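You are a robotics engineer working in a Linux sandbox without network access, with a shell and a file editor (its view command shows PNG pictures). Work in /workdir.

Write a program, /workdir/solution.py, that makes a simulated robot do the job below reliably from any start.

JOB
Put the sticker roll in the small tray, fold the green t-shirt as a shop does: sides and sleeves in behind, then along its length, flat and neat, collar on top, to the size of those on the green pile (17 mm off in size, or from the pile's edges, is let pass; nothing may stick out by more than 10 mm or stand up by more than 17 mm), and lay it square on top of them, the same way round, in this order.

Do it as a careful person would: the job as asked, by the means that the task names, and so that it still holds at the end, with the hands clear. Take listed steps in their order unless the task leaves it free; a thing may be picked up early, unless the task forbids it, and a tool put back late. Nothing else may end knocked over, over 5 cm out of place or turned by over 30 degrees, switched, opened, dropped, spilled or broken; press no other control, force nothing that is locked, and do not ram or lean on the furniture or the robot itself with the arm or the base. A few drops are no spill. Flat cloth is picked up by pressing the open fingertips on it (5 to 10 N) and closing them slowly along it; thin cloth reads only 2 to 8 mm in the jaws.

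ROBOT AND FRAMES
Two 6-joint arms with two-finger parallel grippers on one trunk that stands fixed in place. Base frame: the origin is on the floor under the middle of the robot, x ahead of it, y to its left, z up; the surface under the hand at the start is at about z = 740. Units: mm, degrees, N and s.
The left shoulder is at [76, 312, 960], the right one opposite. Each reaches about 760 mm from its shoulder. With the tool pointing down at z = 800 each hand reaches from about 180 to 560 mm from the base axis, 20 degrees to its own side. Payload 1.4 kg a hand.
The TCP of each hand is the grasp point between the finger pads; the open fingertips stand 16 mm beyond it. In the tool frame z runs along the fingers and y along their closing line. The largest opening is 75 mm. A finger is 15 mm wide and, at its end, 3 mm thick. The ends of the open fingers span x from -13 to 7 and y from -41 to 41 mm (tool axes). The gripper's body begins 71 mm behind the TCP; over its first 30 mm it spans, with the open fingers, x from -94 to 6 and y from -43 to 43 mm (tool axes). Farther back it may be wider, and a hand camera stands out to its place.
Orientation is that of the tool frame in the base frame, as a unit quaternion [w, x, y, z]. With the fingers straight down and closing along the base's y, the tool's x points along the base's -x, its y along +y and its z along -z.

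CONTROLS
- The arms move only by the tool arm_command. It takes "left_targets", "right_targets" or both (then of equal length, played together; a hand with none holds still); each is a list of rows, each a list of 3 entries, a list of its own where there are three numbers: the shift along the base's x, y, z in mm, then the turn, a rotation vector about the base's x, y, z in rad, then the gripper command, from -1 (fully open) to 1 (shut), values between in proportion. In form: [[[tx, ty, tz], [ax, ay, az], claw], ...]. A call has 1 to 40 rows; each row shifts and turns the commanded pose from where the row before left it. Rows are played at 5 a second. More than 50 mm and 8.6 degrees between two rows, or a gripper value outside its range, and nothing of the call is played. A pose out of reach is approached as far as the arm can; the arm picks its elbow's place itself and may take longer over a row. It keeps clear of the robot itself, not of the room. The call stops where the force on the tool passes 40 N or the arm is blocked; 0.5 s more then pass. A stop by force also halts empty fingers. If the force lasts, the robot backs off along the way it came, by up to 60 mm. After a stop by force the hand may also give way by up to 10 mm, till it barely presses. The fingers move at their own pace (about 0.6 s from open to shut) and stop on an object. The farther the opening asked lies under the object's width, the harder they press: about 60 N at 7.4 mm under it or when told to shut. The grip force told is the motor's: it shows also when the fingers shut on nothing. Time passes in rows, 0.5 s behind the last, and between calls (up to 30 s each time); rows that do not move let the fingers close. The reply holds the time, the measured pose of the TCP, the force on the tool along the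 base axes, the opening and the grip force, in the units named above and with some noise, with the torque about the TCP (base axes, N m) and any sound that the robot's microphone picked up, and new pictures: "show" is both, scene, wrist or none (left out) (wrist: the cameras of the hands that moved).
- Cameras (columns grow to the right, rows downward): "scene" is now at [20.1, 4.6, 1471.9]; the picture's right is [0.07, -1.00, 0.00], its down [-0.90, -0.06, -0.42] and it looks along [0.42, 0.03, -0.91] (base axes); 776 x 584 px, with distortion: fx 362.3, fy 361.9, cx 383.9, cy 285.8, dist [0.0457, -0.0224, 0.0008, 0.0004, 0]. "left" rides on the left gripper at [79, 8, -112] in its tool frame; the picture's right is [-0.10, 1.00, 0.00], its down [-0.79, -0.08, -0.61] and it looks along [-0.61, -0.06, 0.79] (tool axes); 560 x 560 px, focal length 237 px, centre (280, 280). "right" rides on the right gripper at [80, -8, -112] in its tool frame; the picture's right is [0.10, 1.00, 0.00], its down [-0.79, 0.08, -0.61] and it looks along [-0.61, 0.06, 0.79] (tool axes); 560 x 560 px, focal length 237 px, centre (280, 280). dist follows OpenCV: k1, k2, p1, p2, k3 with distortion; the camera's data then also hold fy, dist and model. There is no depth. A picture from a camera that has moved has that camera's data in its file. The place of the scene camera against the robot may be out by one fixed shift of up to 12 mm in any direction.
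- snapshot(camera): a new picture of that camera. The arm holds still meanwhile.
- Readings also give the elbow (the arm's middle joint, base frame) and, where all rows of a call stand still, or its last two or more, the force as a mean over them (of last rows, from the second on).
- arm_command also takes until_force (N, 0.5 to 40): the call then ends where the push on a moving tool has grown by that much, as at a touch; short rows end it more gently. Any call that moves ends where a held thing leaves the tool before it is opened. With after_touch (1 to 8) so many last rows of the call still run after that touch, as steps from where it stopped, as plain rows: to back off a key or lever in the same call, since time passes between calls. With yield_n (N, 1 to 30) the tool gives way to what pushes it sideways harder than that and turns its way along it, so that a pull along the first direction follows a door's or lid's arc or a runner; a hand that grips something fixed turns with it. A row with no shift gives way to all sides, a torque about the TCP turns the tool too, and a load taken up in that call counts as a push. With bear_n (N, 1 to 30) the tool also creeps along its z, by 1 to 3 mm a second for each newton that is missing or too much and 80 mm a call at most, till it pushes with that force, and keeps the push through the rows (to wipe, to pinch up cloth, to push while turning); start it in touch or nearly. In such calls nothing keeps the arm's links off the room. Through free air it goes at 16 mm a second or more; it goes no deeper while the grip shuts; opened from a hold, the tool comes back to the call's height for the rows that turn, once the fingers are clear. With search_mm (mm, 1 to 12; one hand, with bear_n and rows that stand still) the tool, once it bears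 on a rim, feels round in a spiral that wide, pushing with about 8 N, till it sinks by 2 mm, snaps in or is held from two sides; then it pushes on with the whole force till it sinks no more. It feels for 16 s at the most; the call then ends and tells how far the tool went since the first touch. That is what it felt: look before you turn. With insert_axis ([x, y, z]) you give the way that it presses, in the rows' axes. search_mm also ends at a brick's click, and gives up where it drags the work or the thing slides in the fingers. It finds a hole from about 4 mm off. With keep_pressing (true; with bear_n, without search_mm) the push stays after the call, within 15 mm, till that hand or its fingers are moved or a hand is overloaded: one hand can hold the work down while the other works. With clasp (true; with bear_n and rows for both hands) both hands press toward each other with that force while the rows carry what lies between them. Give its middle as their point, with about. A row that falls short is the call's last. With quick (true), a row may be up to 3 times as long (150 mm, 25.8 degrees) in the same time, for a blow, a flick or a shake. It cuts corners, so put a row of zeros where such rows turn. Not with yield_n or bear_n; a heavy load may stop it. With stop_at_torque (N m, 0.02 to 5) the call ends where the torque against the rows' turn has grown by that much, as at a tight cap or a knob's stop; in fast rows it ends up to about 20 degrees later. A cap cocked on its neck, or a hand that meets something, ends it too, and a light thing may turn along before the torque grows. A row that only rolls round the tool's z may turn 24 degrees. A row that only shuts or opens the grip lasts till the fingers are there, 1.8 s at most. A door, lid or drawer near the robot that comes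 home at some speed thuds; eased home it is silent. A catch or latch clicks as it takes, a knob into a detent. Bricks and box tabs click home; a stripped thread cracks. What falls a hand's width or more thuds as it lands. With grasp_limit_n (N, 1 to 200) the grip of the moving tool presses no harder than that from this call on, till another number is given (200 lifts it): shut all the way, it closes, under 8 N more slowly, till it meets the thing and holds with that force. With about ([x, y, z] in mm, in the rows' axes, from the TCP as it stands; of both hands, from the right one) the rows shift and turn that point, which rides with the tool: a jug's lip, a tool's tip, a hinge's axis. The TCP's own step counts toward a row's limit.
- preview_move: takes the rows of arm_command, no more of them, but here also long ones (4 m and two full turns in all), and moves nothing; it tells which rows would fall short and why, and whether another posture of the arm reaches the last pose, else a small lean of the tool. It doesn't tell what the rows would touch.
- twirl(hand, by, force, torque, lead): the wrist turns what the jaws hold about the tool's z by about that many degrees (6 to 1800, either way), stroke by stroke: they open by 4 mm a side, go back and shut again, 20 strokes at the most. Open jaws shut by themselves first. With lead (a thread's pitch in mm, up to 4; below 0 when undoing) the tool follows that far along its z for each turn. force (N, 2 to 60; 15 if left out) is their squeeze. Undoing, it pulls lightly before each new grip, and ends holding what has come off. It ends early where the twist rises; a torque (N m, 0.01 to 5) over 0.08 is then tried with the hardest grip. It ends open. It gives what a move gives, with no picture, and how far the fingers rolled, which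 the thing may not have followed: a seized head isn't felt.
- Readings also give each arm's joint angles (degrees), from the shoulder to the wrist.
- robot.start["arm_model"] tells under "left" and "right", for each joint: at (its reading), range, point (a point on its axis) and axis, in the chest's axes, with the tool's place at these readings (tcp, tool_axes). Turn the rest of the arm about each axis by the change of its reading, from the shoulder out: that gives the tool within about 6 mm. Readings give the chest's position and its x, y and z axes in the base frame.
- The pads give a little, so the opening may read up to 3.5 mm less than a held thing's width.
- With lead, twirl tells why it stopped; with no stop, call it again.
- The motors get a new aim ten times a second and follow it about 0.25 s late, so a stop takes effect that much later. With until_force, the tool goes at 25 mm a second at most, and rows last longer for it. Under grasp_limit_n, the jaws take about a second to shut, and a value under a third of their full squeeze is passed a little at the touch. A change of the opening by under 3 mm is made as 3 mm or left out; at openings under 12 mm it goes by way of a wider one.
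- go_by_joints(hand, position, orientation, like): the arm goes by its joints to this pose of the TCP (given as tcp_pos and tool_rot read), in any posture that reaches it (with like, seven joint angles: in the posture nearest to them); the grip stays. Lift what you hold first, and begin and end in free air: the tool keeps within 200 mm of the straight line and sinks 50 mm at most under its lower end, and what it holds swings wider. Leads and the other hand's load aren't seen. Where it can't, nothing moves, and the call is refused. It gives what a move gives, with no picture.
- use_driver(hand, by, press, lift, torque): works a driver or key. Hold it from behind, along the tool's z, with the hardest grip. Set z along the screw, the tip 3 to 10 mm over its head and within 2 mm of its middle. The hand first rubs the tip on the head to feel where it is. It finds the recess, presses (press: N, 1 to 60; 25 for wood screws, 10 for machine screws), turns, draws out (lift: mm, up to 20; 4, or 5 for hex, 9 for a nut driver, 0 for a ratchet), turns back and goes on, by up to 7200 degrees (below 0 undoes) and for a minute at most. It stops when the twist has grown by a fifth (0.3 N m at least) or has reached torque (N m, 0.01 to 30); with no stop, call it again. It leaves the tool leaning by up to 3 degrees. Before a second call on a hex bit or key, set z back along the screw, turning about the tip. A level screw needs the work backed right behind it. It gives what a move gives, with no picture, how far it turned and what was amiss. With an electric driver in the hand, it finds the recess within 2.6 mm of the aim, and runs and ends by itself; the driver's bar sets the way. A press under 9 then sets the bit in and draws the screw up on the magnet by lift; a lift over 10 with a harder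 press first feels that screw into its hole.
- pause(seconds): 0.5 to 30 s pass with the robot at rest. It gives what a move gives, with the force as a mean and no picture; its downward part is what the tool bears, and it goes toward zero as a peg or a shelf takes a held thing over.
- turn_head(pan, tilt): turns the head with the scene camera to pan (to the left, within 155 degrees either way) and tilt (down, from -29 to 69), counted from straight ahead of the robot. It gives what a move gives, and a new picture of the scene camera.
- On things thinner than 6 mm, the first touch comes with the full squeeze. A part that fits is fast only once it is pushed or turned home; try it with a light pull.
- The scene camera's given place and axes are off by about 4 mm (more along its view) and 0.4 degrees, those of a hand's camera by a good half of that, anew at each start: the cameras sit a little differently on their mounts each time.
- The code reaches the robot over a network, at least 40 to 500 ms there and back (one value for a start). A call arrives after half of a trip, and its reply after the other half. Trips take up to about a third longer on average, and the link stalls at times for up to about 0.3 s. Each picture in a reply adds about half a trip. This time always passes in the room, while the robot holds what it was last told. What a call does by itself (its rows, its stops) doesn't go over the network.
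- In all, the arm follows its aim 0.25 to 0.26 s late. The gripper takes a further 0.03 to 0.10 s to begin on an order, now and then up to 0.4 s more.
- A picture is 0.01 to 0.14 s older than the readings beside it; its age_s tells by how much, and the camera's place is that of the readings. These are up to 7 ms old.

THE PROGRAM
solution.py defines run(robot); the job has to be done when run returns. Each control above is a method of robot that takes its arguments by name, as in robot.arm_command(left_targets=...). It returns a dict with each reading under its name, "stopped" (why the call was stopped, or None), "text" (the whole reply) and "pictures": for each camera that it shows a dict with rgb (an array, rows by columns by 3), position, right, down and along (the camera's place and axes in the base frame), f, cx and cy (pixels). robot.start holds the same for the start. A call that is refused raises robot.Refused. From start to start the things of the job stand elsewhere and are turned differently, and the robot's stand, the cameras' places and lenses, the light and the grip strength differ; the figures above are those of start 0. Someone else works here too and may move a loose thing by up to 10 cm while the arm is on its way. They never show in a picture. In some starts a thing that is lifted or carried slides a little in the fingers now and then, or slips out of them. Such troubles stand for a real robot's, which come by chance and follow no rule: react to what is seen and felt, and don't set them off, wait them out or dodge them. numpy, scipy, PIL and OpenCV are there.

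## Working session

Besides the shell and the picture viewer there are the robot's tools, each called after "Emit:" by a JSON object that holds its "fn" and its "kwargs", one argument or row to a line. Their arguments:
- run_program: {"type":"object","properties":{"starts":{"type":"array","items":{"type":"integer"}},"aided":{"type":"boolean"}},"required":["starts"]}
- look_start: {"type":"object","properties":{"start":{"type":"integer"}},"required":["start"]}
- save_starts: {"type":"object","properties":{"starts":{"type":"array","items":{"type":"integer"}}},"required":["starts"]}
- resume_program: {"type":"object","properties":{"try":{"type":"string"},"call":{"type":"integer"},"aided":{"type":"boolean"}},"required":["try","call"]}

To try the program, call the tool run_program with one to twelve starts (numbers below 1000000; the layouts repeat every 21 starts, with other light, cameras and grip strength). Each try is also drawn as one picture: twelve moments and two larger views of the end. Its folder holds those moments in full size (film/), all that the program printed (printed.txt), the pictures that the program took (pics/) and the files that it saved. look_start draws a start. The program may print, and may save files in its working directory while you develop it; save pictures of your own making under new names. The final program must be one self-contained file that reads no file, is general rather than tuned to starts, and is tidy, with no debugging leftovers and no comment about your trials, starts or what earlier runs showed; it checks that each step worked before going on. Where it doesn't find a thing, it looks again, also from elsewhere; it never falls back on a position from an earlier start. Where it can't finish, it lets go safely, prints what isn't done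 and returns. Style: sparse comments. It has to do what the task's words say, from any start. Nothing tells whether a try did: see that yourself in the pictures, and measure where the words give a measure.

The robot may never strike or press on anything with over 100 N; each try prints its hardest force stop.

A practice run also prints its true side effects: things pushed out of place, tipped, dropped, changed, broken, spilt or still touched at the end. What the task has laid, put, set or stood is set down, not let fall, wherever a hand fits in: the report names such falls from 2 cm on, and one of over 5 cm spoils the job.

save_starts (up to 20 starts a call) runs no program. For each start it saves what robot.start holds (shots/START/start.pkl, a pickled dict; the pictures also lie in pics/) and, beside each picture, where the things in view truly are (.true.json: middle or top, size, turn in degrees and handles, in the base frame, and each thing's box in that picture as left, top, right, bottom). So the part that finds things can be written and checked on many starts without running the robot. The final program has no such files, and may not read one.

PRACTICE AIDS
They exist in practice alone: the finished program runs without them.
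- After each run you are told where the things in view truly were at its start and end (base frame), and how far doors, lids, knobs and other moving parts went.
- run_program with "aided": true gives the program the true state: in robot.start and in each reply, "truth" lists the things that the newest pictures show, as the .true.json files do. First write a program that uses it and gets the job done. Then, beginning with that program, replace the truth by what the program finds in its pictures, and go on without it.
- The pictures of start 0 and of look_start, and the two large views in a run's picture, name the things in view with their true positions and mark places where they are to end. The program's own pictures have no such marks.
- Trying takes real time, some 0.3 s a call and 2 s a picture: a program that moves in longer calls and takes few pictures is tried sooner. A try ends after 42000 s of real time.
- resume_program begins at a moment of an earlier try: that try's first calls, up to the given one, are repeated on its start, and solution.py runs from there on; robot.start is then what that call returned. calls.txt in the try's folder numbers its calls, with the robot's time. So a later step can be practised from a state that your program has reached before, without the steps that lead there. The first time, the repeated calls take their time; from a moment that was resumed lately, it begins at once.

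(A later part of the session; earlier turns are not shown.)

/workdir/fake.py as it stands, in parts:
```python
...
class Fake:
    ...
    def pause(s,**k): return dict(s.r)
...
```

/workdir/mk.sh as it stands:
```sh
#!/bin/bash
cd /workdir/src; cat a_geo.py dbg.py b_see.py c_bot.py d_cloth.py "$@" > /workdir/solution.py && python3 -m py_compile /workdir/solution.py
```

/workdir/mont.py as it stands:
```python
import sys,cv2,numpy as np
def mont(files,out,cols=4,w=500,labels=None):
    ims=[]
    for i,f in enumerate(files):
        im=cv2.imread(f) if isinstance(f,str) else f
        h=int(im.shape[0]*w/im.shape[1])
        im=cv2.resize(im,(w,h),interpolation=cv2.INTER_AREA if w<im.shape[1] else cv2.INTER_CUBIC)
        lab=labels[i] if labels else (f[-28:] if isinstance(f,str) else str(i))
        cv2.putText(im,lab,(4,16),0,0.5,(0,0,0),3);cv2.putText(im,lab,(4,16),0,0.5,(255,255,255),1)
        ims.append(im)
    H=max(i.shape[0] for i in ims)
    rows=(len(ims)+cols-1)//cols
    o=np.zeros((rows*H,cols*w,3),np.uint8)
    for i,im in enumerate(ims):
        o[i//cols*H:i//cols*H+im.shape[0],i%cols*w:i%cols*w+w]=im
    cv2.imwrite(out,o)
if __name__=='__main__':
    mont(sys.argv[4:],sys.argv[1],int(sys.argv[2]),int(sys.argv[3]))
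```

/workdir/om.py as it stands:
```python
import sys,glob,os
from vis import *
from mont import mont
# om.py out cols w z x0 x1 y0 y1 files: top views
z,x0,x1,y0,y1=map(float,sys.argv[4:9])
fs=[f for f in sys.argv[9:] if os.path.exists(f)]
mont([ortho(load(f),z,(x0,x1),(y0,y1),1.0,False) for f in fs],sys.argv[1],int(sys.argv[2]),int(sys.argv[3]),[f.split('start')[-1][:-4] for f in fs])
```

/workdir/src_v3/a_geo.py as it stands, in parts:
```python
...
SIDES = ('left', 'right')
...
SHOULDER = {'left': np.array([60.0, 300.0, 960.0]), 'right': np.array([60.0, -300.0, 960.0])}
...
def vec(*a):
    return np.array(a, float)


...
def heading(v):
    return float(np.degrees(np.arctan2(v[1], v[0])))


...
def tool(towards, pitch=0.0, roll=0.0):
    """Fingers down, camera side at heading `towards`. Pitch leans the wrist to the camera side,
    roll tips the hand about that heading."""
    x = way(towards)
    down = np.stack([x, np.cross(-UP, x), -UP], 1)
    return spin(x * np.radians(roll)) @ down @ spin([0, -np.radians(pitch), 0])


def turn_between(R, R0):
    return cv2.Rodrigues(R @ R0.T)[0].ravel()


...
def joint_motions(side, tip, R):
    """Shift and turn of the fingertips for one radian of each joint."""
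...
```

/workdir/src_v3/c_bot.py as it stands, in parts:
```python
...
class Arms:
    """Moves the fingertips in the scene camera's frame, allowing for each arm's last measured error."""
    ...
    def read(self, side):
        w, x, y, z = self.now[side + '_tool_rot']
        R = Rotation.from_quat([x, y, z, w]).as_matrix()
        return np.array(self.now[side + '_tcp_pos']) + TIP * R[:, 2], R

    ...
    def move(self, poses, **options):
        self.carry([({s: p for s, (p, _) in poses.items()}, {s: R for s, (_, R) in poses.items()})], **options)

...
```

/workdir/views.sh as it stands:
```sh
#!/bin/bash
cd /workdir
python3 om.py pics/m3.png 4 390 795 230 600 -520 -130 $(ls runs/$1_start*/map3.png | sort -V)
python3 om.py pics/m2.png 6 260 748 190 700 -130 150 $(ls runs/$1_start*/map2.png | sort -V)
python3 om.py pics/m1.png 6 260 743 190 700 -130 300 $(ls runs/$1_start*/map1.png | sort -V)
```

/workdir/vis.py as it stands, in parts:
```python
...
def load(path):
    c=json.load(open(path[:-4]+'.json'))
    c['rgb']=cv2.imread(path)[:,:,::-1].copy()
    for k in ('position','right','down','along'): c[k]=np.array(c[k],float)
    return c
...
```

```bash
cd /workdir && python3 sum.py 018; ./views.sh 018; python3 om.py pics/m3.png 4 390 795 220 600 -460 -70 $(ls runs/018_start*/map3.png | sort -V)
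```

```text
0 depth 22 alternate 1 inset2 44 mid_open 50 lay_roll 45 in2 180 high2 160 
   a 3.8/3.8 w[249,249,251] sp-37 len442 own[119,-96,1,167] top771 b 3.4/3.4 w[172,167,165,161,166] sp-5 len434 own[22,-54,52,-46] top765 
   c 6.1/4.9 d 4.2/4.2 END top 821 [[-84,-71],[117,-101],[121,94],[-89,83]] own [[85,43],[90,-48],[71,32],[78,-40]] neck [121,5] centre [16,3]  lack0 prev0 short0
1 depth 36 alternate 1 inset2 44 mid_open 70 lay_roll 45 in2 180 high2 185 
   a 3.7/3.3 w[238,239,245] sp-41 len445 own[110,-77,-3,168] top768 b 3.7/4.1 w[174,171,171,172,178] sp-5 len435 own[28,-36,47,-61] top761 
   c 6.7/6.3 d 6.3/5.9 END top 820 [[-73,-76],[126,-91],[111,110],[-85,87]] own [[115,93],[88,-13],[81,24],[82,-17]] neck [117,7] centre [21,10]  lack0 prev0 short0
2 depth 50 alternate 1 inset2 44 mid_open 50 lay_roll 60 in2 180 high2 160 
   a 3.8/3.7 w[242,243,246] sp-41 len449 own[116,-51,-13,167] top766 b 3.7/2.5 w[158,158,158,157,165] sp-13 len435 own[15,-5,37,-48] top779 
   c 3.4/4.4 d 6.1/6.6 END top 850 [[-58,-63],[118,-83],[121,78],[-70,75]] own [[71,36],[95,7],[108,33],[83,-37]] neck [144,-6] centre [31,-1]  lack0 prev0 short0
3 depth 22 alternate 0 inset2 44 mid_open 70 lay_roll 60 in2 180 high2 185 
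   a 4.0/2.5 w[231,236,242] sp-33 len441 own[110,-66,9,206] top763 b 4.0/3.4 w[175,173,172,175,189] sp-9 len429 own[45,-30,54,-33] top766 
   c 5.9/5.3 d 3.1/4.7 END top 823 [[114,-110],[116,117],[-67,87],[-72,-76]] own [[114,79],[113,-52],[111,-10],[115,22]] neck [126,-7] centre [32,4]  lack0 prev0 short1
4 depth 36 alternate 0 inset2 44 mid_open 50 lay_roll 45 in2 180 high2 160 
   a 3.9/4.3 w[248,249,253] sp-35 len443 own[120,-64,-5,163] top772 b 3.5/3.9 w[162,164,169,175,184] sp2 len434 own[13,-11,50,-50] top763 
   c 6.2/5.1 d 5.1/4.7 END top 816 [[-89,-65],[108,-122],[132,103],[-67,84]] own [[120,37],[85,-63],[98,-3],[95,-35]] neck [125,-3] centre [30,-5]  lack0 prev0 short0
5 depth 50 alternate 0 inset2 44 mid_open 70 lay_roll 45 in2 180 high2 185 
   a 4.1/4.1 w[244,243,245] sp-42 len444 own[127,-57,-1,170] top768 b 3.7/1.9 w[167,168,171,171,174] sp-18 len428 own[25,-16,34,-21] top778 
   c 4.4/8.1 d 3.7/7.8 END top 834 [[-45,-78],[141,-96],[135,97],[-55,84]] own [[89,44],[91,6],[120,14],[119,-9]] neck [146,-18] centre [48,-8]  lack0 prev0 short0
6 depth 22 alternate 1 inset2 54 mid_open 50 lay_roll 60 in2 205 high2 160 
   a 3.7/3.9 w[243,241,245] sp-42 len450 own[120,-65,-4,173] top767 b 3.5/4.1 w[177,166,162,160,162] sp-3 len439 own[35,-28,54,-52] top762 
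   c 6.0/6.3 d 5.7/3.9 END top 825 [[-76,-70],[127,-81],[107,100],[-94,82]] own [[60,39],[110,-43],[58,51],[61,-41]] neck [120,11] centre [13,10]  lack0 prev0 short0
7 depth 36 alternate 1 inset2 54 mid_open 70 lay_roll 60 in2 205 high2 185 
   a 3.9/4.2 w[240,244,246] sp-38 len441 own[124,-46,2,160] top768 b 3.6/3.1 w[185,180,178,172,175] sp-2 len432 own[45,-24,38,-47] top764 
   c 7.1/5.4 d 6.3/5.8 END top 824 [[-75,-76],[117,-108],[121,95],[-66,81]] own [[89,96],[115,-24],[96,15],[109,3]] neck [132,-13] centre [26,4]  lack0 prev0 short0
8 depth 50 alternate 1 inset2 54 mid_open 50 lay_roll 45 in2 205 high2 160 
   a 4.2/3.8 w[244,243,245] sp-41 len443 own[122,-58,-13,167] top770 b 3.8/2.4 w[160,162,162,161,167] sp-12 len435 own[22,-14,40,-44] top772 
   c 4.5/5.2 d 5.6/7.0 END top 829 [[-70,-58],[119,-104],[130,80],[-62,89]] own [[100,65],[76,16],[99,54],[77,-41]] neck [123,-24] centre [27,4]  lack0 prev0 short0
9 depth 22 alternate 0 inset2 54 mid_open 70 lay_roll 45 in2 205 high2 185 
   a 3.9/3.9 w[252,251,253] sp-37 len437 own[119,-77,-9,151] top767 b 3.5/3.5 w[187,184,182,181,182] sp4 len427 own[23,-51,26,-48] top765 
   c 7.4/6.6 d 4.3/2.7 END top 816 [[-71,-73],[116,-119],[131,116],[-69,96]] own [[95,46],[81,-43],[112,-21],[104,-9]] neck [121,14] centre [30,7]  lack0 prev0 short0
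13 depth 50 alternate 0 inset2 54 mid_open 70 lay_roll 60 in2 205 high2 185 
   a 3.9/3.2 w[239,238,244] sp-39 len442 own[109,-85,-7,177] top765 b 3.5/3.5 w[181,179,178,176,182] sp-2 len429 own[28,-42,39,-48] top765 
   c 7.1/6.2 d 4.6/4.4 END top 823 [[-31,-76],[150,-78],[138,112],[-48,78]] own [[138,61],[67,33],[115,5],[124,0]] neck [140,6] centre [54,10]  lack0 prev0 short0
17 depth 36 alternate 0 inset2 54 mid_open 50 lay_roll 60 in2 205 high2 160 
   a 4.0/3.6 w[243,244,246] sp-40 len447 own[124,-67,19,181] top766 b 3.4/3.1 w[170,162,161,159,167] sp-6 len437 own[35,-14,80,-52] top765 
   c 5.2/6.1 d 5.4/5.1 END top 826 [[130,-87],[120,91],[-74,70],[-68,-77]] own [[73,69],[92,-5],[92,54],[80,-45]] neck [124,8] centre [26,4]  lack0 prev0 short0
```

View /workdir/pics/m3.png

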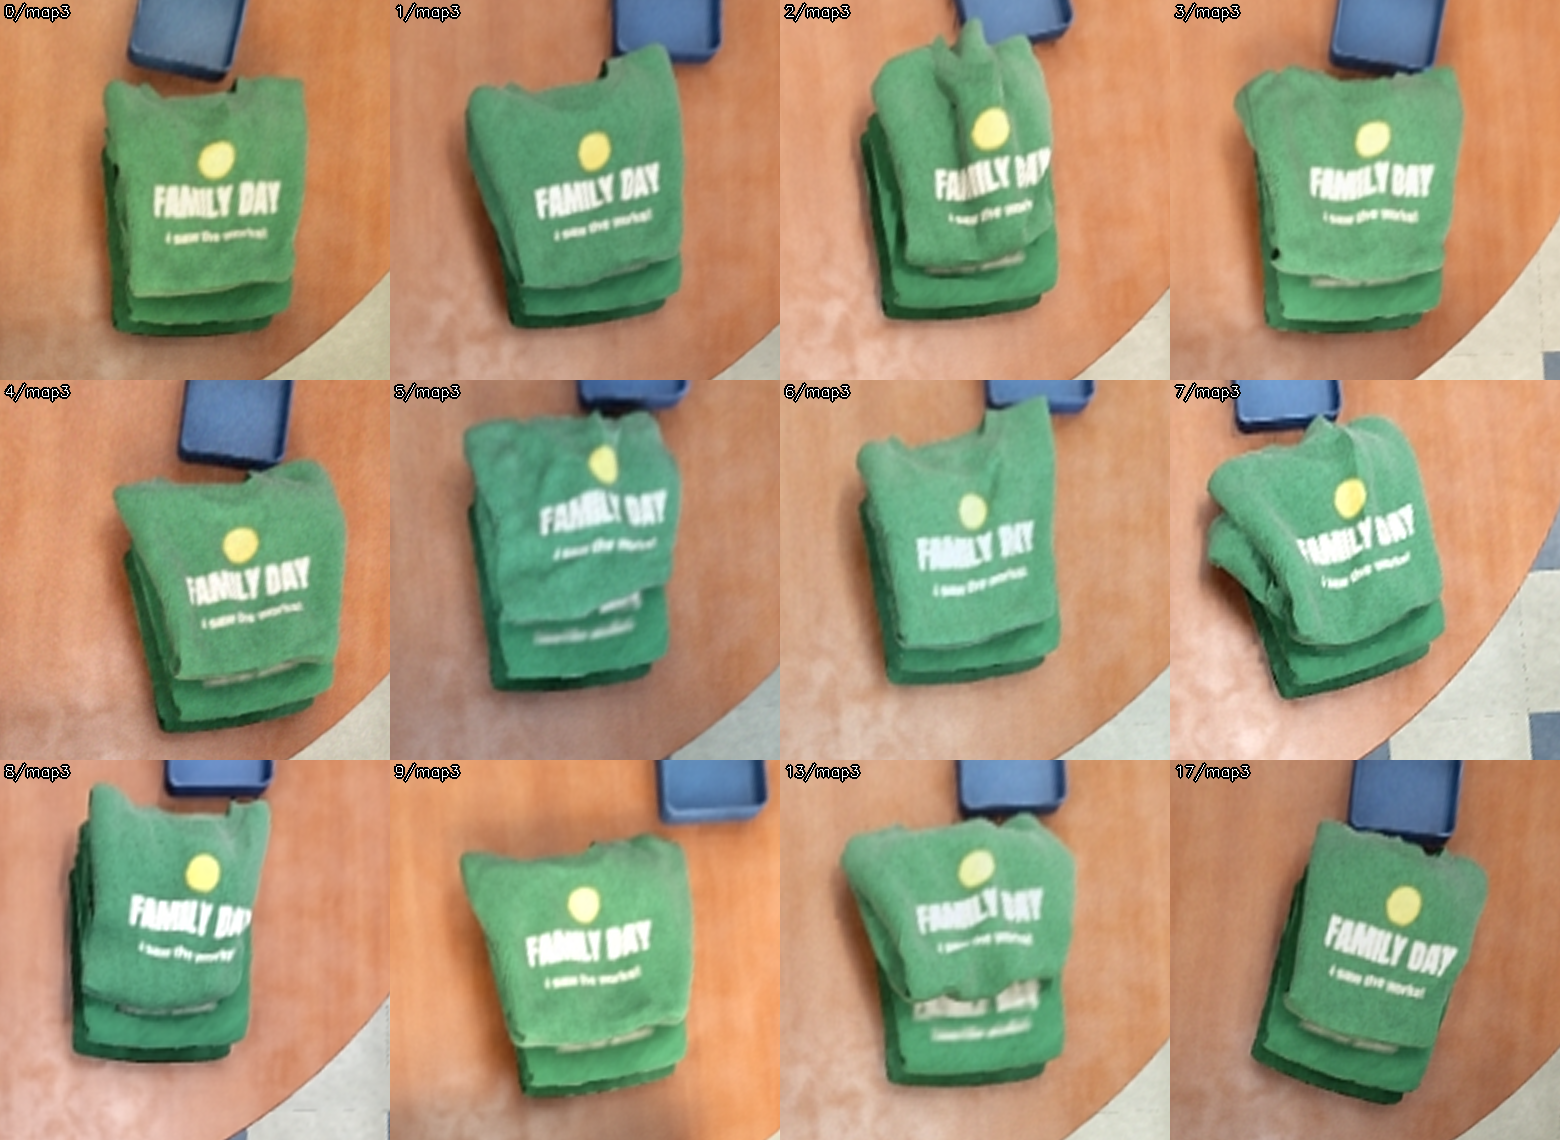

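```bash
cd /workdir && cat > wc.py <<'E'
import sys,cv2
from mont import mont
# wc.py out cols w files : wrist pictures cropped round the fingers
ims=[cv2.imread(f)[150:370,160:400] for f in sys.argv[4:]]
mont(ims,sys.argv[1],int(sys.argv[2]),int(sys.argv[3]),[f.split('start')[-1] for f in sys.argv[4:]])
E
python3 wc.py pics/a.png 6 270 $(for s in 1 8 13 9; do for n in c_tent_right c_around_right c_deep_right c_hang_right c_around_left c_hang_left; do echo runs/018_start$s/$n.png; done; done); grep -A12 "PINCH c" runs/018_start8/log.txt | cut -c1-200
```

```text
PINCH c [('left', [-0.0, -1.0, -5.0], [10.0, -10.0, -0.0], 4.5), ('right', [3.0, -0.0, -4.0], [5.0, 6.0, -1.0], 5.2)]
 t121.0 w1205 n4 L [439, 42, 811] F[1, 0, -2] w4.5 R [456, -51, 809] F[0, 1, -1] w5.2 [('l', 99, 35, 0), ('r', -80, 34, 0)]  
 t122.2 w1231 n1 R [458, -50, 813] F[3, 1, -1] w50.0 [('r', -79, 34, -1)]  
 t124.0 w1264 n5 R [463, -28, 777] F[1, 0, 0] w50.0 [('r', -78, 36, -3)]  
 t126.5 w1318 n4 R [462, -27, 775] F[0, -1, 1] w7.0 [('r', -78, 37, -3)]  
 t127.8 w1345 n1 L [440, 42, 812] F[1, 0, -1] w50.4 [('l', 99, 36, 0)]  
 t129.5 w1379 n5 L [450, 15, 776] F[0, 0, 2] w50.4 [('l', 93, 51, 2)]  
 t132.6 w1449 n4 L [450, 15, 776] F[0, 0, 1] w5.6 [('l', 93, 52, 2)]  
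PINCH d [('left', [9.0, -7.0, 18.0], 5.6), ('right', [11.0, 4.0, 17.0], 7.0)]
 t135.2 w1516 n9 L [436, 17, 929] F[-1, 0, -2] w5.2 R [445, -26, 922] F[-1, 0, -2] w7.0 [('l', 93, 54, 1), ('r', -79, 39, -1)]  
TRUTH hang top 971.0 c [439.0, -3.0, 852.0] own [[425, 32, 748], [390, -26, 742], [431, 42, 786], [459, -47, 811]] neck [463.0, -28.0, 749.0] corners [[374, -55], [526, -49], [497, 55], [380, 64]]
 t139.3 w1612 n15 L [546, -214, 952] F[-4, 4, -1] w5.2 R [551, -256, 951] F[2, 0, 1] w6.6 [('l', 54, 47, 30), ('r', -70, 33, -27)]  
TRUTH over top 993.0 c [555.0, -231.0, 880.0] own [[540, -174, 784], [515, -221, 783], [558, -190, 811], [575, -278, 843]] neck [584.0, -264.0, 783.0] corners [[626, -291], [623, -198], [531, -144], [
```

View /workdir/pics/a.png

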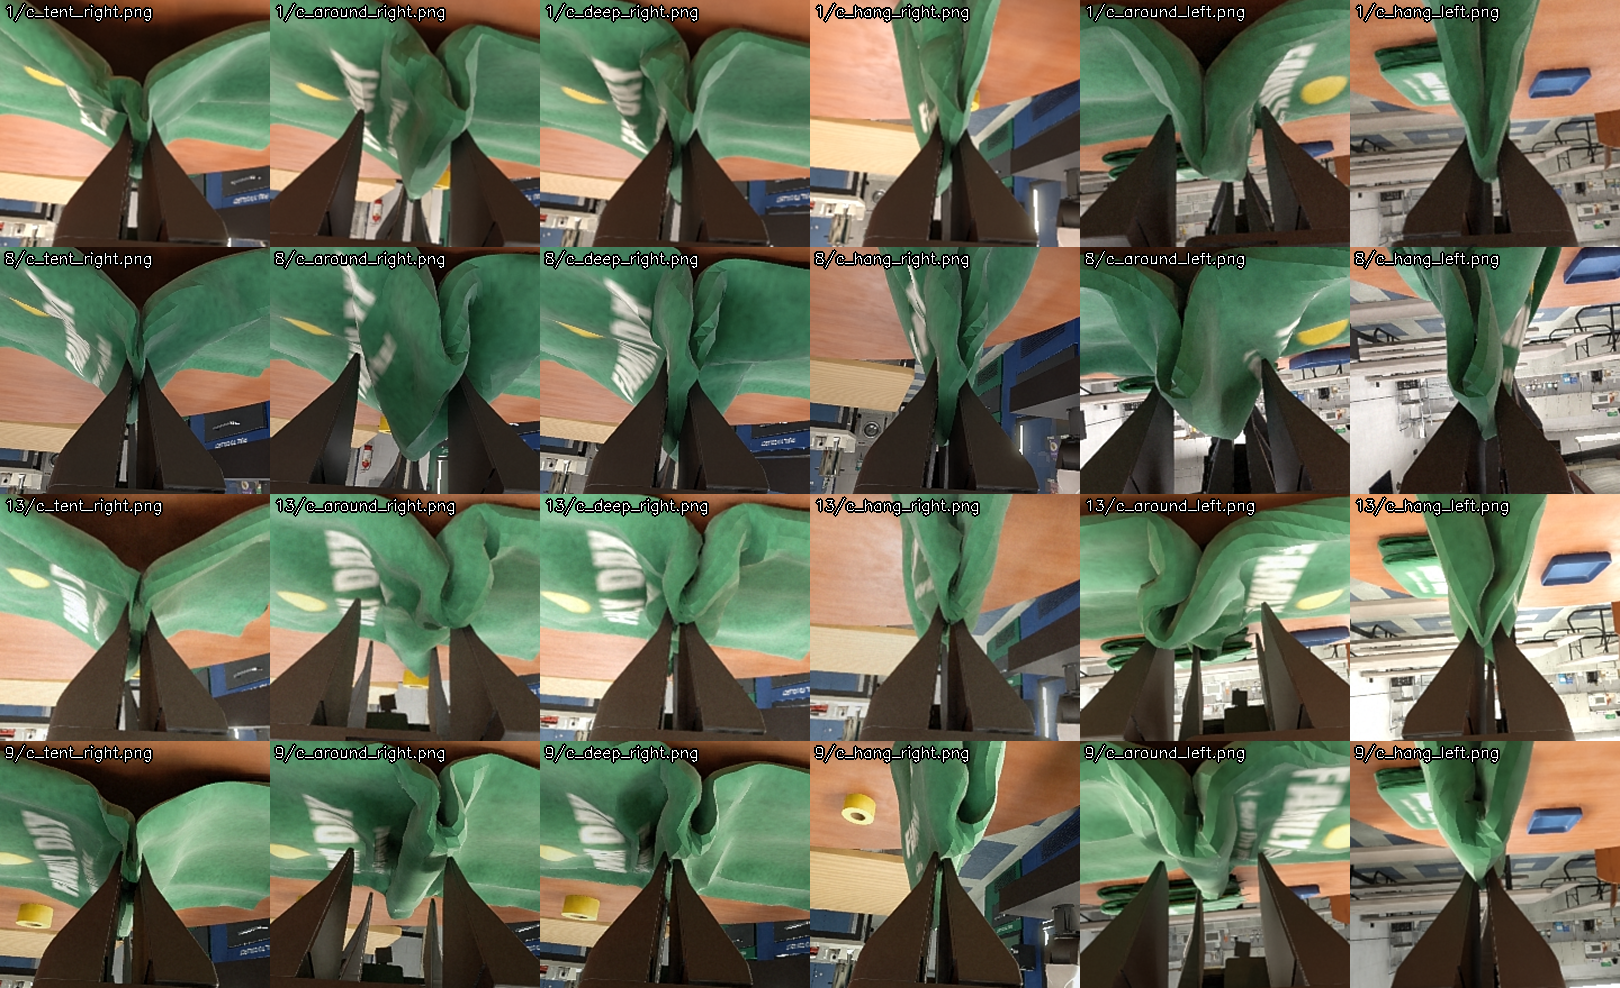

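```bash
cd /workdir && grep -h "PINCH d" $(ls runs/018_start*/log.txt | sort -V); grep -B9 -A9 "PINCH c" runs/018_start1/log.txt | cut -c1-160; tail -25 runs/018_start1/calls.txt | cut -c1-260
```

```text
PINCH d [('left', [2.0, -0.0, 11.0], 4.2), ('right', [6.0, -0.0, 14.0], 4.2)]
PINCH d [('left', [8.0, -5.0, 16.0], 6.3), ('right', [8.0, 3.0, 16.0], 5.9)]
PINCH d [('left', [7.0, -6.0, 17.0], 6.1), ('right', [10.0, 4.0, 16.0], 6.6)]
PINCH d [('left', [4.0, -0.0, 13.0], 3.1), ('right', [2.0, -4.0, 9.0], 4.7)]
PINCH d [('left', [3.0, -1.0, 10.0], 5.1), ('right', [3.0, -4.0, 11.0], 4.7)]
PINCH d [('left', [0.0, 3.0, 8.0], 3.7), ('right', [4.0, -5.0, 10.0], 7.8)]
PINCH d [('left', [2.0, -1.0, 10.0], 5.7), ('right', [6.0, -3.0, 12.0], 3.9)]
PINCH d [('left', [7.0, -4.0, 14.0], 6.3), ('right', [11.0, 3.0, 15.0], 5.8)]
PINCH d [('left', [9.0, -7.0, 18.0], 5.6), ('right', [11.0, 4.0, 17.0], 7.0)]
PINCH d [('left', [3.0, -2.0, 11.0], 4.3), ('right', [6.0, -2.0, 13.0], 2.7)]
PINCH d [('left', [4.0, -0.0, 12.0], 4.6), ('right', [1.0, -3.0, 9.0], 4.4)]
PINCH d [('left', [6.0, -7.0, 17.0], 5.4), ('right', [5.0, 4.0, 14.0], 5.1)]
  outline [ 11.6 -12.1 -30.1] [39.2  8.5 -1.1] step [ 10.2 -23.7 -32.6] n 554 misfit 0.26
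  print [  0 -13] score 0.74
  outline [20.1 16.5  3.2] [-16.2  -2.1   4.8] step [13.6  3.2  9.3] n 554 misfit 0.29
  print [-5 10] score 0.77
 t104.7 w875 n1 L [441, 41, 759] F[1, 0, 2] w70.3 R [455, -68, 757] F[0, -1, 2] w69.9 [('l', 97, 35, 0), ('r', -82, 29, 0)]  
 t105.8 w893 n2 L [440, 40, 746] F[2, 0, 5] w70.3 R [454, -66, 742] F[-1, -1, 1] w69.9 [('l', 97, 36, 1), ('r', -82, 29, -1)]  
 t107.0 w910 n3 L [439, 41, 744] F[0, 3, 14] w70.3 R [453, -67, 739] F[-1, -3, 12] w69.9 [('l', 98, 36, 0), ('r', -82, 29, 0)]  
 t110.9 w976 n8 L [441, 30, 748] F[-2, 2, 12] w10.0 R [455, -61, 742] F[-1, -1, 12] w11.1 [('l', 97, 38, 0), ('r', -83, 31, -1)] stopped in row 7 (left hand): t
 t112.3 w1009 n4 L [456, 24, 787] F[3, 0, -2] w6.7 R [466, -57, 778] F[-1, -2, -1] w6.3 [('l', 95, 40, 3), ('r', -81, 32, -2)]  
PINCH c [('left', [3.0, -1.0, 1.0], [5.0, -12.0, 5.0], 6.7), ('right', [2.0, 1.0, -4.0], [4.0, 7.0, -1.0], 6.3)]
 t113.7 w1040 n3 L [438, 41, 796] F[0, 0, -2] w6.7 R [457, -62, 798] F[4, 1, -1] w6.3 [('l', 97, 35, 0), ('r', -82, 34, -1)]  
 t115.0 w1071 n1 R [455, -63, 798] F[3, 1, -1] w49.6 [('r', -82, 34, -1)]  
 t116.5 w1108 n4 R [459, -51, 776] F[0, -1, 0] w49.6 [('r', -81, 36, -3)]  
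 t118.8 w1168 n4 R [457, -51, 774] F[-1, -1, 1] w5.9 [('r', -81, 36, -2)]  
 t119.9 w1194 n1 L [438, 42, 796] F[0, 0, -1] w49.6 [('l', 97, 35, 0)]  
 t121.4 w1230 n4 L [445, 24, 775] F[2, -1, 1] w49.6 [('l', 95, 42, 2)]  
 t123.9 w1292 n4 L [445, 23, 774] F[0, 0, 1] w6.3 [('l', 96, 43, 2)]  
PINCH d [('left', [8.0, -5.0, 16.0], 6.3), ('right', [8.0, 3.0, 16.0], 5.9)]
 t126.5 w1360 n9 L [435, 28, 932] F[-1, -1, -3] w6.3 R [443, -49, 930] F[0, 0, -2] w5.9 [('l', 97, 42, 1), ('r', -82, 36, 0)]  
91 112.4 s preview_move
92 113.7 s arm_command
93 115.0 s arm_command
94 115.1 s preview_move
95 116.5 s arm_command
96 118.8 s arm_command
97 119.9 s arm_command
98 120.0 s preview_move
99 121.4 s arm_command
100 123.9 s arm_command
101 124.1 s preview_move
102 126.5 s arm_command
103 126.9 s preview_move
104 130.5 s arm_command
105 131.0 s preview_move
106 134.9 s arm_command
107 136.3 s arm_command
108 136.4 s preview_move
109 137.8 s arm_command
110 138.1 s preview_move
111 139.1 s arm_command
112 139.3 s preview_move
113 144.1 s arm_command
114 144.2 s snapshot
115 144.4 s snapshot
```

```bash
cd /workdir && grep -rh -i "preview" runs/0[01]*/log.txt runs/0[01]*/printed.txt | cut -c1-420 | awk '{k=substr($0,1,34)} !(k in s){s[k]; print}' | head -12; grep -rh "commanded" runs/*/log.txt runs/*/printed.txt | sed 's/.*stopped/stopped/' | cut -c1-300 | sort | uniq | awk '{k=substr($0,30,40)} !(k in s){s[k]; print}' | head; ls runs | sed 's/_.*//' | uniq -c
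```

```text
  preview 8 left hand would fall short: row 2, 3 (row 2: the arm would meet the robot's body; short by 11.0 mm and 2.0 degrees; no clear posture reaches the last pose from here; it does with the tool turned by [-6.0, 10.0, -9.0] degrees about the base axes)
  preview 13 left hand would fall short: row 2, 3 (row 2: the arm would meet the robot's body; short by 12.0 mm and 4.0 degrees; another posture of the arm reaches the last pose)
  preview 19 left hand would fall short: row 3, 4, 5 (row 3: the arm would meet the robot's body; short by 7.0 mm and 5.0 degrees; another posture of the arm reaches the last pose)
  preview 8 right hand would fall short: row 3 (row 3: the arm would meet the robot's body; short by 6.0 mm and 1.0 degrees; no clear posture reaches the last pose from here; it does with the tool turned by [5.0, 12.0, 7.0] degrees about the base axes)
  preview 13 right hand would fall short: row 4, 5, 6 (row 4: the arm would meet the other arm; short by 11.0 mm and 1.0 degrees; no clear posture reaches the last pose from here; it does with the tool turned by [5.0, 14.0, -2.0] degrees about the base axes)
  preview 19 right hand would fall short: row 14 (row 14: the arm would meet the other arm; short by 10.0 mm and 1.0 degrees; no clear posture reaches the last pose from here; it does with the tool turned by [5.0, 14.0, -2.0] degrees about the base axes)
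stopped in row 1 (left hand): the arm was blocked (hand on the other arm); the commanded pose is now the measured one 
stopped in row 10 (left hand): the held thing left the tool; the commanded pose is now the measured one 
stopped in row 10 (right hand): the held thing left the tool; the commanded pose is now the measured one 
stopped in row 13 (right hand): the arm was blocked (forearm on the other arm); the commanded pose is now the measured one 
stopped in row 14 (left hand): the arm was blocked (arm near the other arm); the commanded pose is now the measured one 
stopped in row 2 (left hand): the arm was blocked (arm near the other arm); the commanded pose is now the measured one 
stopped in row 2 (left hand): the force on the tool passed its limit at 48 N (the readings are from after the stop) (hand on the other arm); the commanded pose is now the measured one 
stopped in row 3 (right hand): the arm was blocked; the commanded pose is now the measured one 
stopped in row 6 (right hand): the arm was blocked (forearm on the other arm); the commanded pose is now the measured one 
stopped in row 7 (left hand): the held thing left the tool; the commanded pose is now the measured one 
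      1 003
      1 004
      1 005
      4 006
     12 007
      1 008
     12 009
      3 010
      1 011
      3 012
      6 013
     12 014
     12 015
     12 016
     12 017
     12 018
```

```bash
cd /workdir && cat > src/x2.py <<'E'


def run(robot):
    arms = Arms(robot)
    rng = np.random.default_rng(1)
    data = []
    base = {'left': vec(400, 160, 900), 'right': vec(400, -160, 900)}
    for i in range(40):
        if i % 8 == 0:
            base = {s: vec(rng.uniform(280, 540), rng.uniform(130, 300) * np.sign(SHOULDER[s][1]), rng.uniform(880, 950)) for s in SIDES}
        amp = (40, 40, 15, 6)[i % 4]
        poses = {s: (base[s] + rng.uniform(-amp, amp, 3), tool(heading(SHOULDER[s] - base[s]) + rng.uniform(-amp, amp) / 3, 20 + rng.uniform(-amp, amp) / 4, rng.uniform(-amp, amp) / 4)) for s in SIDES}
        arms.move(poses, step=(15, 45)[i // 4 % 2])
        row = {s: (arms.aim[s], arms.read(s), arms.now[s + '_joint angles'], arms.now[s + '_contact_force'], arms.now[s + '_torque']) for s in SIDES}
        arms.now = robot.pause(seconds=1)
        data.append((row, {s: (arms.aim[s], arms.read(s), arms.now[s + '_joint angles'], arms.now[s + '_contact_force'], arms.now[s + '_torque']) for s in SIDES}))
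    _pickle.dump(data, open('track.pkl', 'wb'))
E
./mk.sh x2.py
```

```text
(no output)
```

Emit:
{"fn": "run_program", "kwargs": {
  "starts": [0,1,2],
  "aided": true
}}

```text
start 0: the program crashed; ended at 97 s after 77 calls; force stops 0; side effects: none; picture: runs/019_start0/film.png
truly, at the start (base frame, mm): sticker roll middle [529.0, 326.0, 754.0], turned 89.0 degrees; green t-shirt middle [449.0, 51.0, 742.0], its own corners (two of the hem, then the upper outer ends) [[615.0, 283.0, 742.0], [282.0, 283.0, 742.0], [196.0, -63.0, 743.0], [701.0, -63.0, 743.0]], the middle of its top edge [448.0, -151.0, 742.0], 100% lying open; folded green t-shirt middle [395.0, -293.0, 771.0], turned -88.0 degrees; folded green t-shirt middle [396.0, -287.0, 750.0], turned -91.0 degrees; small tray middle [611.0, -279.0, 751.0], turned 167.0 degrees
truly, at the end (base frame, mm): sticker roll middle [529.0, 326.0, 754.0], turned 89.0 degrees; prize dish top [611.0, -279.0, 744.0], turned 167.0 degrees; green t-shirt middle [449.0, 51.0, 742.0], its own corners (two of the hem, then the upper outer ends) [[615.0, 283.0, 742.0], [282.0, 283.0, 742.0], [196.0, -63.0, 743.0], [701.0, -63.0, 743.0]], the middle of its top edge [448.0, -151.0, 742.0], 100% lying open; folded green t-shirt middle [395.0, -293.0, 771.0], turned -88.0 degrees; folded green t-shirt middle [396.0, -287.0, 750.0], turned -91.0 degrees; small tray middle [611.0, -279.0, 751.0], turned 167.0 degrees
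Traceback (most recent call last):
  File "solution.py", line 953, in run
    arms.move(poses, step=(15, 45)[i // 4 % 2])
    ~~~~~~~~~^^^^^^^^^^^^^^^^^^^^^^^^^^^^^^^^^^
  File "solution.py", line 704, in move
    self.carry([({s: p for s, (p, _) in poses.items()}, {s: R for s, (_, R) in poses.items()})], **options)
    ~~~~~~~~~~^^^^^^^^^^^^^^^^^^^^^^^^^^^^^^^^^^^^^^^^^^^^^^^^^^^^^^^^^^^^^^^^^^^^^^^^^^^^^^^^^^^^^^^^^^^^^
  File "solution.py", line 701, in carry
    raise Failed('a place is out of reach')
<run_path>.Failed: a place is out of reach

start 1: the program crashed; ended at 77 s after 77 calls; force stops 0; side effects: none; picture: runs/019_start1/film.png
truly, at the start (base frame, mm): sticker roll middle [339.0, 261.0, 754.0], turned 170.0 degrees; prize dish top [627.0, -376.0, 744.0], turned -180.0 degrees; green t-shirt middle [427.0, -12.0, 742.0], its own corners (two of the hem, then the upper outer ends) [[577.0, 231.0, 742.0], [245.0, 208.0, 742.0], [184.0, -144.0, 743.0], [687.0, -109.0, 743.0]], the middle of its top edge [442.0, -214.0, 742.0], 100% lying open; folded green t-shirt middle [424.0, -375.0, 771.0], turned -83.0 degrees; folded green t-shirt middle [424.0, -367.0, 750.0], turned -86.0 degrees; small tray middle [627.0, -376.0, 751.0], turned -180.0 degrees
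truly, at the end (base frame, mm): sticker roll middle [339.0, 261.0, 754.0], turned 170.0 degrees; prize dish top [627.0, -376.0, 744.0], turned -180.0 degrees; green t-shirt middle [427.0, -12.0, 742.0], its own corners (two of the hem, then the upper outer ends) [[577.0, 231.0, 742.0], [245.0, 208.0, 742.0], [184.0, -144.0, 743.0], [687.0, -109.0, 743.0]], the middle of its top edge [442.0, -214.0, 742.0], 100% lying open; folded green t-shirt middle [424.0, -375.0, 771.0], turned -83.0 degrees; folded green t-shirt middle [424.0, -367.0, 750.0], turned -86.0 degrees; small tray middle [627.0, -376.0, 751.0], turned -180.0 degrees
Traceback (most recent call last):
  File "solution.py", line 953, in run
    arms.move(poses, step=(15, 45)[i // 4 % 2])
    ~~~~~~~~~^^^^^^^^^^^^^^^^^^^^^^^^^^^^^^^^^^
  File "solution.py", line 704, in move
    self.carry([({s: p for s, (p, _) in poses.items()}, {s: R for s, (_, R) in poses.items()})], **options)
    ~~~~~~~~~~^^^^^^^^^^^^^^^^^^^^^^^^^^^^^^^^^^^^^^^^^^^^^^^^^^^^^^^^^^^^^^^^^^^^^^^^^^^^^^^^^^^^^^^^^^^^^
  File "solution.py", line 701, in carry
    raise Failed('a place is out of reach')
<run_path>.Failed: a place is out of reach

start 2: the program crashed; ended at 79 s after 77 calls; force stops 0; side effects: none; picture: runs/019_start2/film.png
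truly, at the start (base frame, mm): sticker roll middle [323.0, 312.0, 754.0], turned 46.0 degrees; prize dish top [631.0, -318.0, 744.0], turned -166.0 degrees; green t-shirt middle [405.0, 5.0, 742.0], its own corners (two of the hem, then the upper outer ends) [[525.0, 264.0, 742.0], [198.0, 202.0, 742.0], [179.0, -155.0, 743.0], [675.0, -60.0, 743.0]], the middle of its top edge [443.0, -194.0, 742.0], 100% lying open; folded green t-shirt middle [423.0, -343.0, 771.0], turned -85.0 degrees; folded green t-shirt middle [421.0, -342.0, 750.0], turned -88.0 degrees
truly, at the end (base frame, mm): sticker roll middle [323.0, 312.0, 754.0], turned 46.0 degrees; prize dish top [631.0, -318.0, 744.0], turned -166.0 degrees; green t-shirt middle [405.0, 5.0, 742.0], its own corners (two of the hem, then the upper outer ends) [[525.0, 264.0, 742.0], [198.0, 202.0, 742.0], [179.0, -155.0, 743.0], [675.0, -60.0, 743.0]], the middle of its top edge [443.0, -194.0, 742.0], 100% lying open; folded green t-shirt middle [423.0, -343.0, 771.0], turned -85.0 degrees; folded green t-shirt middle [421.0, -342.0, 750.0], turned -88.0 degrees; small tray middle [631.0, -318.0, 751.0], turned -166.0 degrees
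Traceback (most recent call last):
  File "solution.py", line 953, in run
    arms.move(poses, step=(15, 45)[i // 4 % 2])
    ~~~~~~~~~^^^^^^^^^^^^^^^^^^^^^^^^^^^^^^^^^^
  File "solution.py", line 704, in move
    self.carry([({s: p for s, (p, _) in poses.items()}, {s: R for s, (_, R) in poses.items()})], **options)
    ~~~~~~~~~~^^^^^^^^^^^^^^^^^^^^^^^^^^^^^^^^^^^^^^^^^^^^^^^^^^^^^^^^^^^^^^^^^^^^^^^^^^^^^^^^^^^^^^^^^^^^^
  File "solution.py", line 701, in carry
    raise Failed('a place is out of reach')
<run_path>.Failed: a place is out of reach
```

```bash
cd /workdir && cat > t24.py <<'E'
import pickle,numpy as np
exec(open('src/a_geo.py').read())
np.set_printoptions(precision=2,suppress=True,linewidth=170)
for k in (0,1,2):
    D=pickle.load(open('runs/019_start%d/track.pkl'%k,'rb'))
    for s in SIDES:
      for w in (0,1):
        E=[];M=[];X=[];prev=None;T=[]
        for row in D:
            aim,rd,q,F,Tq=row[w][s]
            J=joint_motions(s,*rd)
            e=np.r_[aim[0]-rd[0],turn_between(aim[1],rd[1])]
            if prev is not None:
                E.append(np.degrees(np.linalg.solve(J,e))); X.append(e[:3])
                M.append(np.degrees(np.linalg.solve(J,np.r_[rd[0]-prev[0],turn_between(rd[1],prev[1])])))
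                T.append(J[:3].T@F/1000+J[3:].T@Tq)
            prev=rd
        E=np.array(E);M=np.array(M);X=np.array(X);T=np.array(T)
        out=[]
        for j in range(6):
            ok=np.abs(M[:,j])>0.5
            A=np.c_[np.sign(M[ok,j]),np.ones(ok.sum())]
            c=np.linalg.lstsq(A,E[ok,j],rcond=None)[0]
            c2=np.polyfit(T[:,j],E[:,j],1)
            out.append('%.2f%+.2f(%.2f|%.2f%+.2f %.2f)'%(c[0],c[1],(E[ok,j]-A@c).std(),c2[0],c2[1],(E[:,j]-np.polyval(c2,T[:,j])).std()))
        print(k,s[0],w,*out,X.mean(0),X.std(0))
E
python3 t24.py
```

```text
Traceback (most recent call last):
  File "/workdir/t24.py", line 5, in <module>
    D=pickle.load(open('runs/019_start%d/track.pkl'%k,'rb'))
                  ~~~~^^^^^^^^^^^^^^^^^^^^^^^^^^^^^^^^^^^^^
FileNotFoundError: [Errno 2] No such file or directory: 'runs/019_start0/track.pkl'
```

```bash
cd /workdir && ls && wc -l src/*.py && cat src/x2.py && cat t24.py
```

```text
__pycache__
cal.pkl
cal.py
cal.txt
coll.pkl
crop.py
e1.py
e2.py
e3.py
fake.py
layouts.pkl
lib.py
mk.sh
mont.py
off.py
om.py
pics
prev_s.pkl
reg.pkl
runs
shots
sm.sh
solution.py
src
src_v1
src_v2
src_v3
start0
sum.py
t1.py
t10.py
t11.py
t12.py
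t13.py
t14.py
t15.py
t16.py
t17.py
t18.py
t19.py
t2.py
t20.py
t21.py
t22.py
t23.py
t24.py
t3.py
t4.py
t5.py
t6.py
t7.py
t8.py
t9.py
views.sh
vis.py
wc.py
  206 src/a_geo.py
  294 src/b_see.py
  159 src/c_bot.py
  187 src/d_cloth.py
   94 src/dbg.py
   55 src/x1.py
   17 src/x2.py
   49 src/x3.py
 1061 total


def run(robot):
    arms = Arms(robot)
    rng = np.random.default_rng(1)
    data = []
    base = {'left': vec(400, 160, 900), 'right': vec(400, -160, 900)}
    for i in range(40):
        if i % 8 == 0:
            base = {s: vec(rng.uniform(280, 540), rng.uniform(130, 300) * np.sign(SHOULDER[s][1]), rng.uniform(880, 950)) for s in SIDES}
        amp = (40, 40, 15, 6)[i % 4]
        poses = {s: (base[s] + rng.uniform(-amp, amp, 3), tool(heading(SHOULDER[s] - base[s]) + rng.uniform(-amp, amp) / 3, 20 + rng.uniform(-amp, amp) / 4, rng.uniform(-amp, amp) / 4)) for s in SIDES}
        arms.move(poses, step=(15, 45)[i // 4 % 2])
        row = {s: (arms.aim[s], arms.read(s), arms.now[s + '_joint angles'], arms.now[s + '_contact_force'], arms.now[s + '_torque']) for s in SIDES}
        arms.now = robot.pause(seconds=1)
        data.append((row, {s: (arms.aim[s], arms.read(s), arms.now[s + '_joint angles'], arms.now[s + '_contact_force'], arms.now[s + '_torque']) for s in SIDES}))
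    _pickle.dump(data, open('track.pkl', 'wb'))
import pickle,numpy as np
exec(open('src/a_geo.py').read())
np.set_printoptions(precision=2,suppress=True,linewidth=170)
for k in (0,1,2):
    D=pickle.load(open('runs/019_start%d/track.pkl'%k,'rb'))
    for s in SIDES:
      for w in (0,1):
        E=[];M=[];X=[];prev=None;T=[]
        for row in D:
            aim,rd,q,F,Tq=row[w][s]
            J=joint_motions(s,*rd)
            e=np.r_[aim[0]-rd[0],turn_between(aim[1],rd[1])]
            if prev is not None:
                E.append(np.degrees(np.linalg.solve(J,e))); X.append(e[:3])
                M.append(np.degrees(np.linalg.solve(J,np.r_[rd[0]-prev[0],turn_between(rd[1],prev[1])])))
                T.append(J[:3].T@F/1000+J[3:].T@Tq)
            prev=rd
        E=np.array(E);M=np.array(M);X=np.array(X);T=np.array(T)
        out=[]
        for j in range(6):
            ok=np.abs(M[:,j])>0.5
            A=np.c_[np.sign(M[ok,j]),np.ones(ok.sum())]
            c=np.linalg.lstsq(A,E[ok,j],rcond=None)[0]
            c2=np.polyfit(T[:,j],E[:,j],1)
            out.append('%.2f%+.2f(%.2f|%.2f%+.2f %.2f)'%(c[0],c[1],(E[ok,j]-A@c).std(),c2[0],c2[1],(E[:,j]-np.polyval(c2,T[:,j])).std()))
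        print(k,s[0],w,*out,X.mean(0),X.std(0))
```

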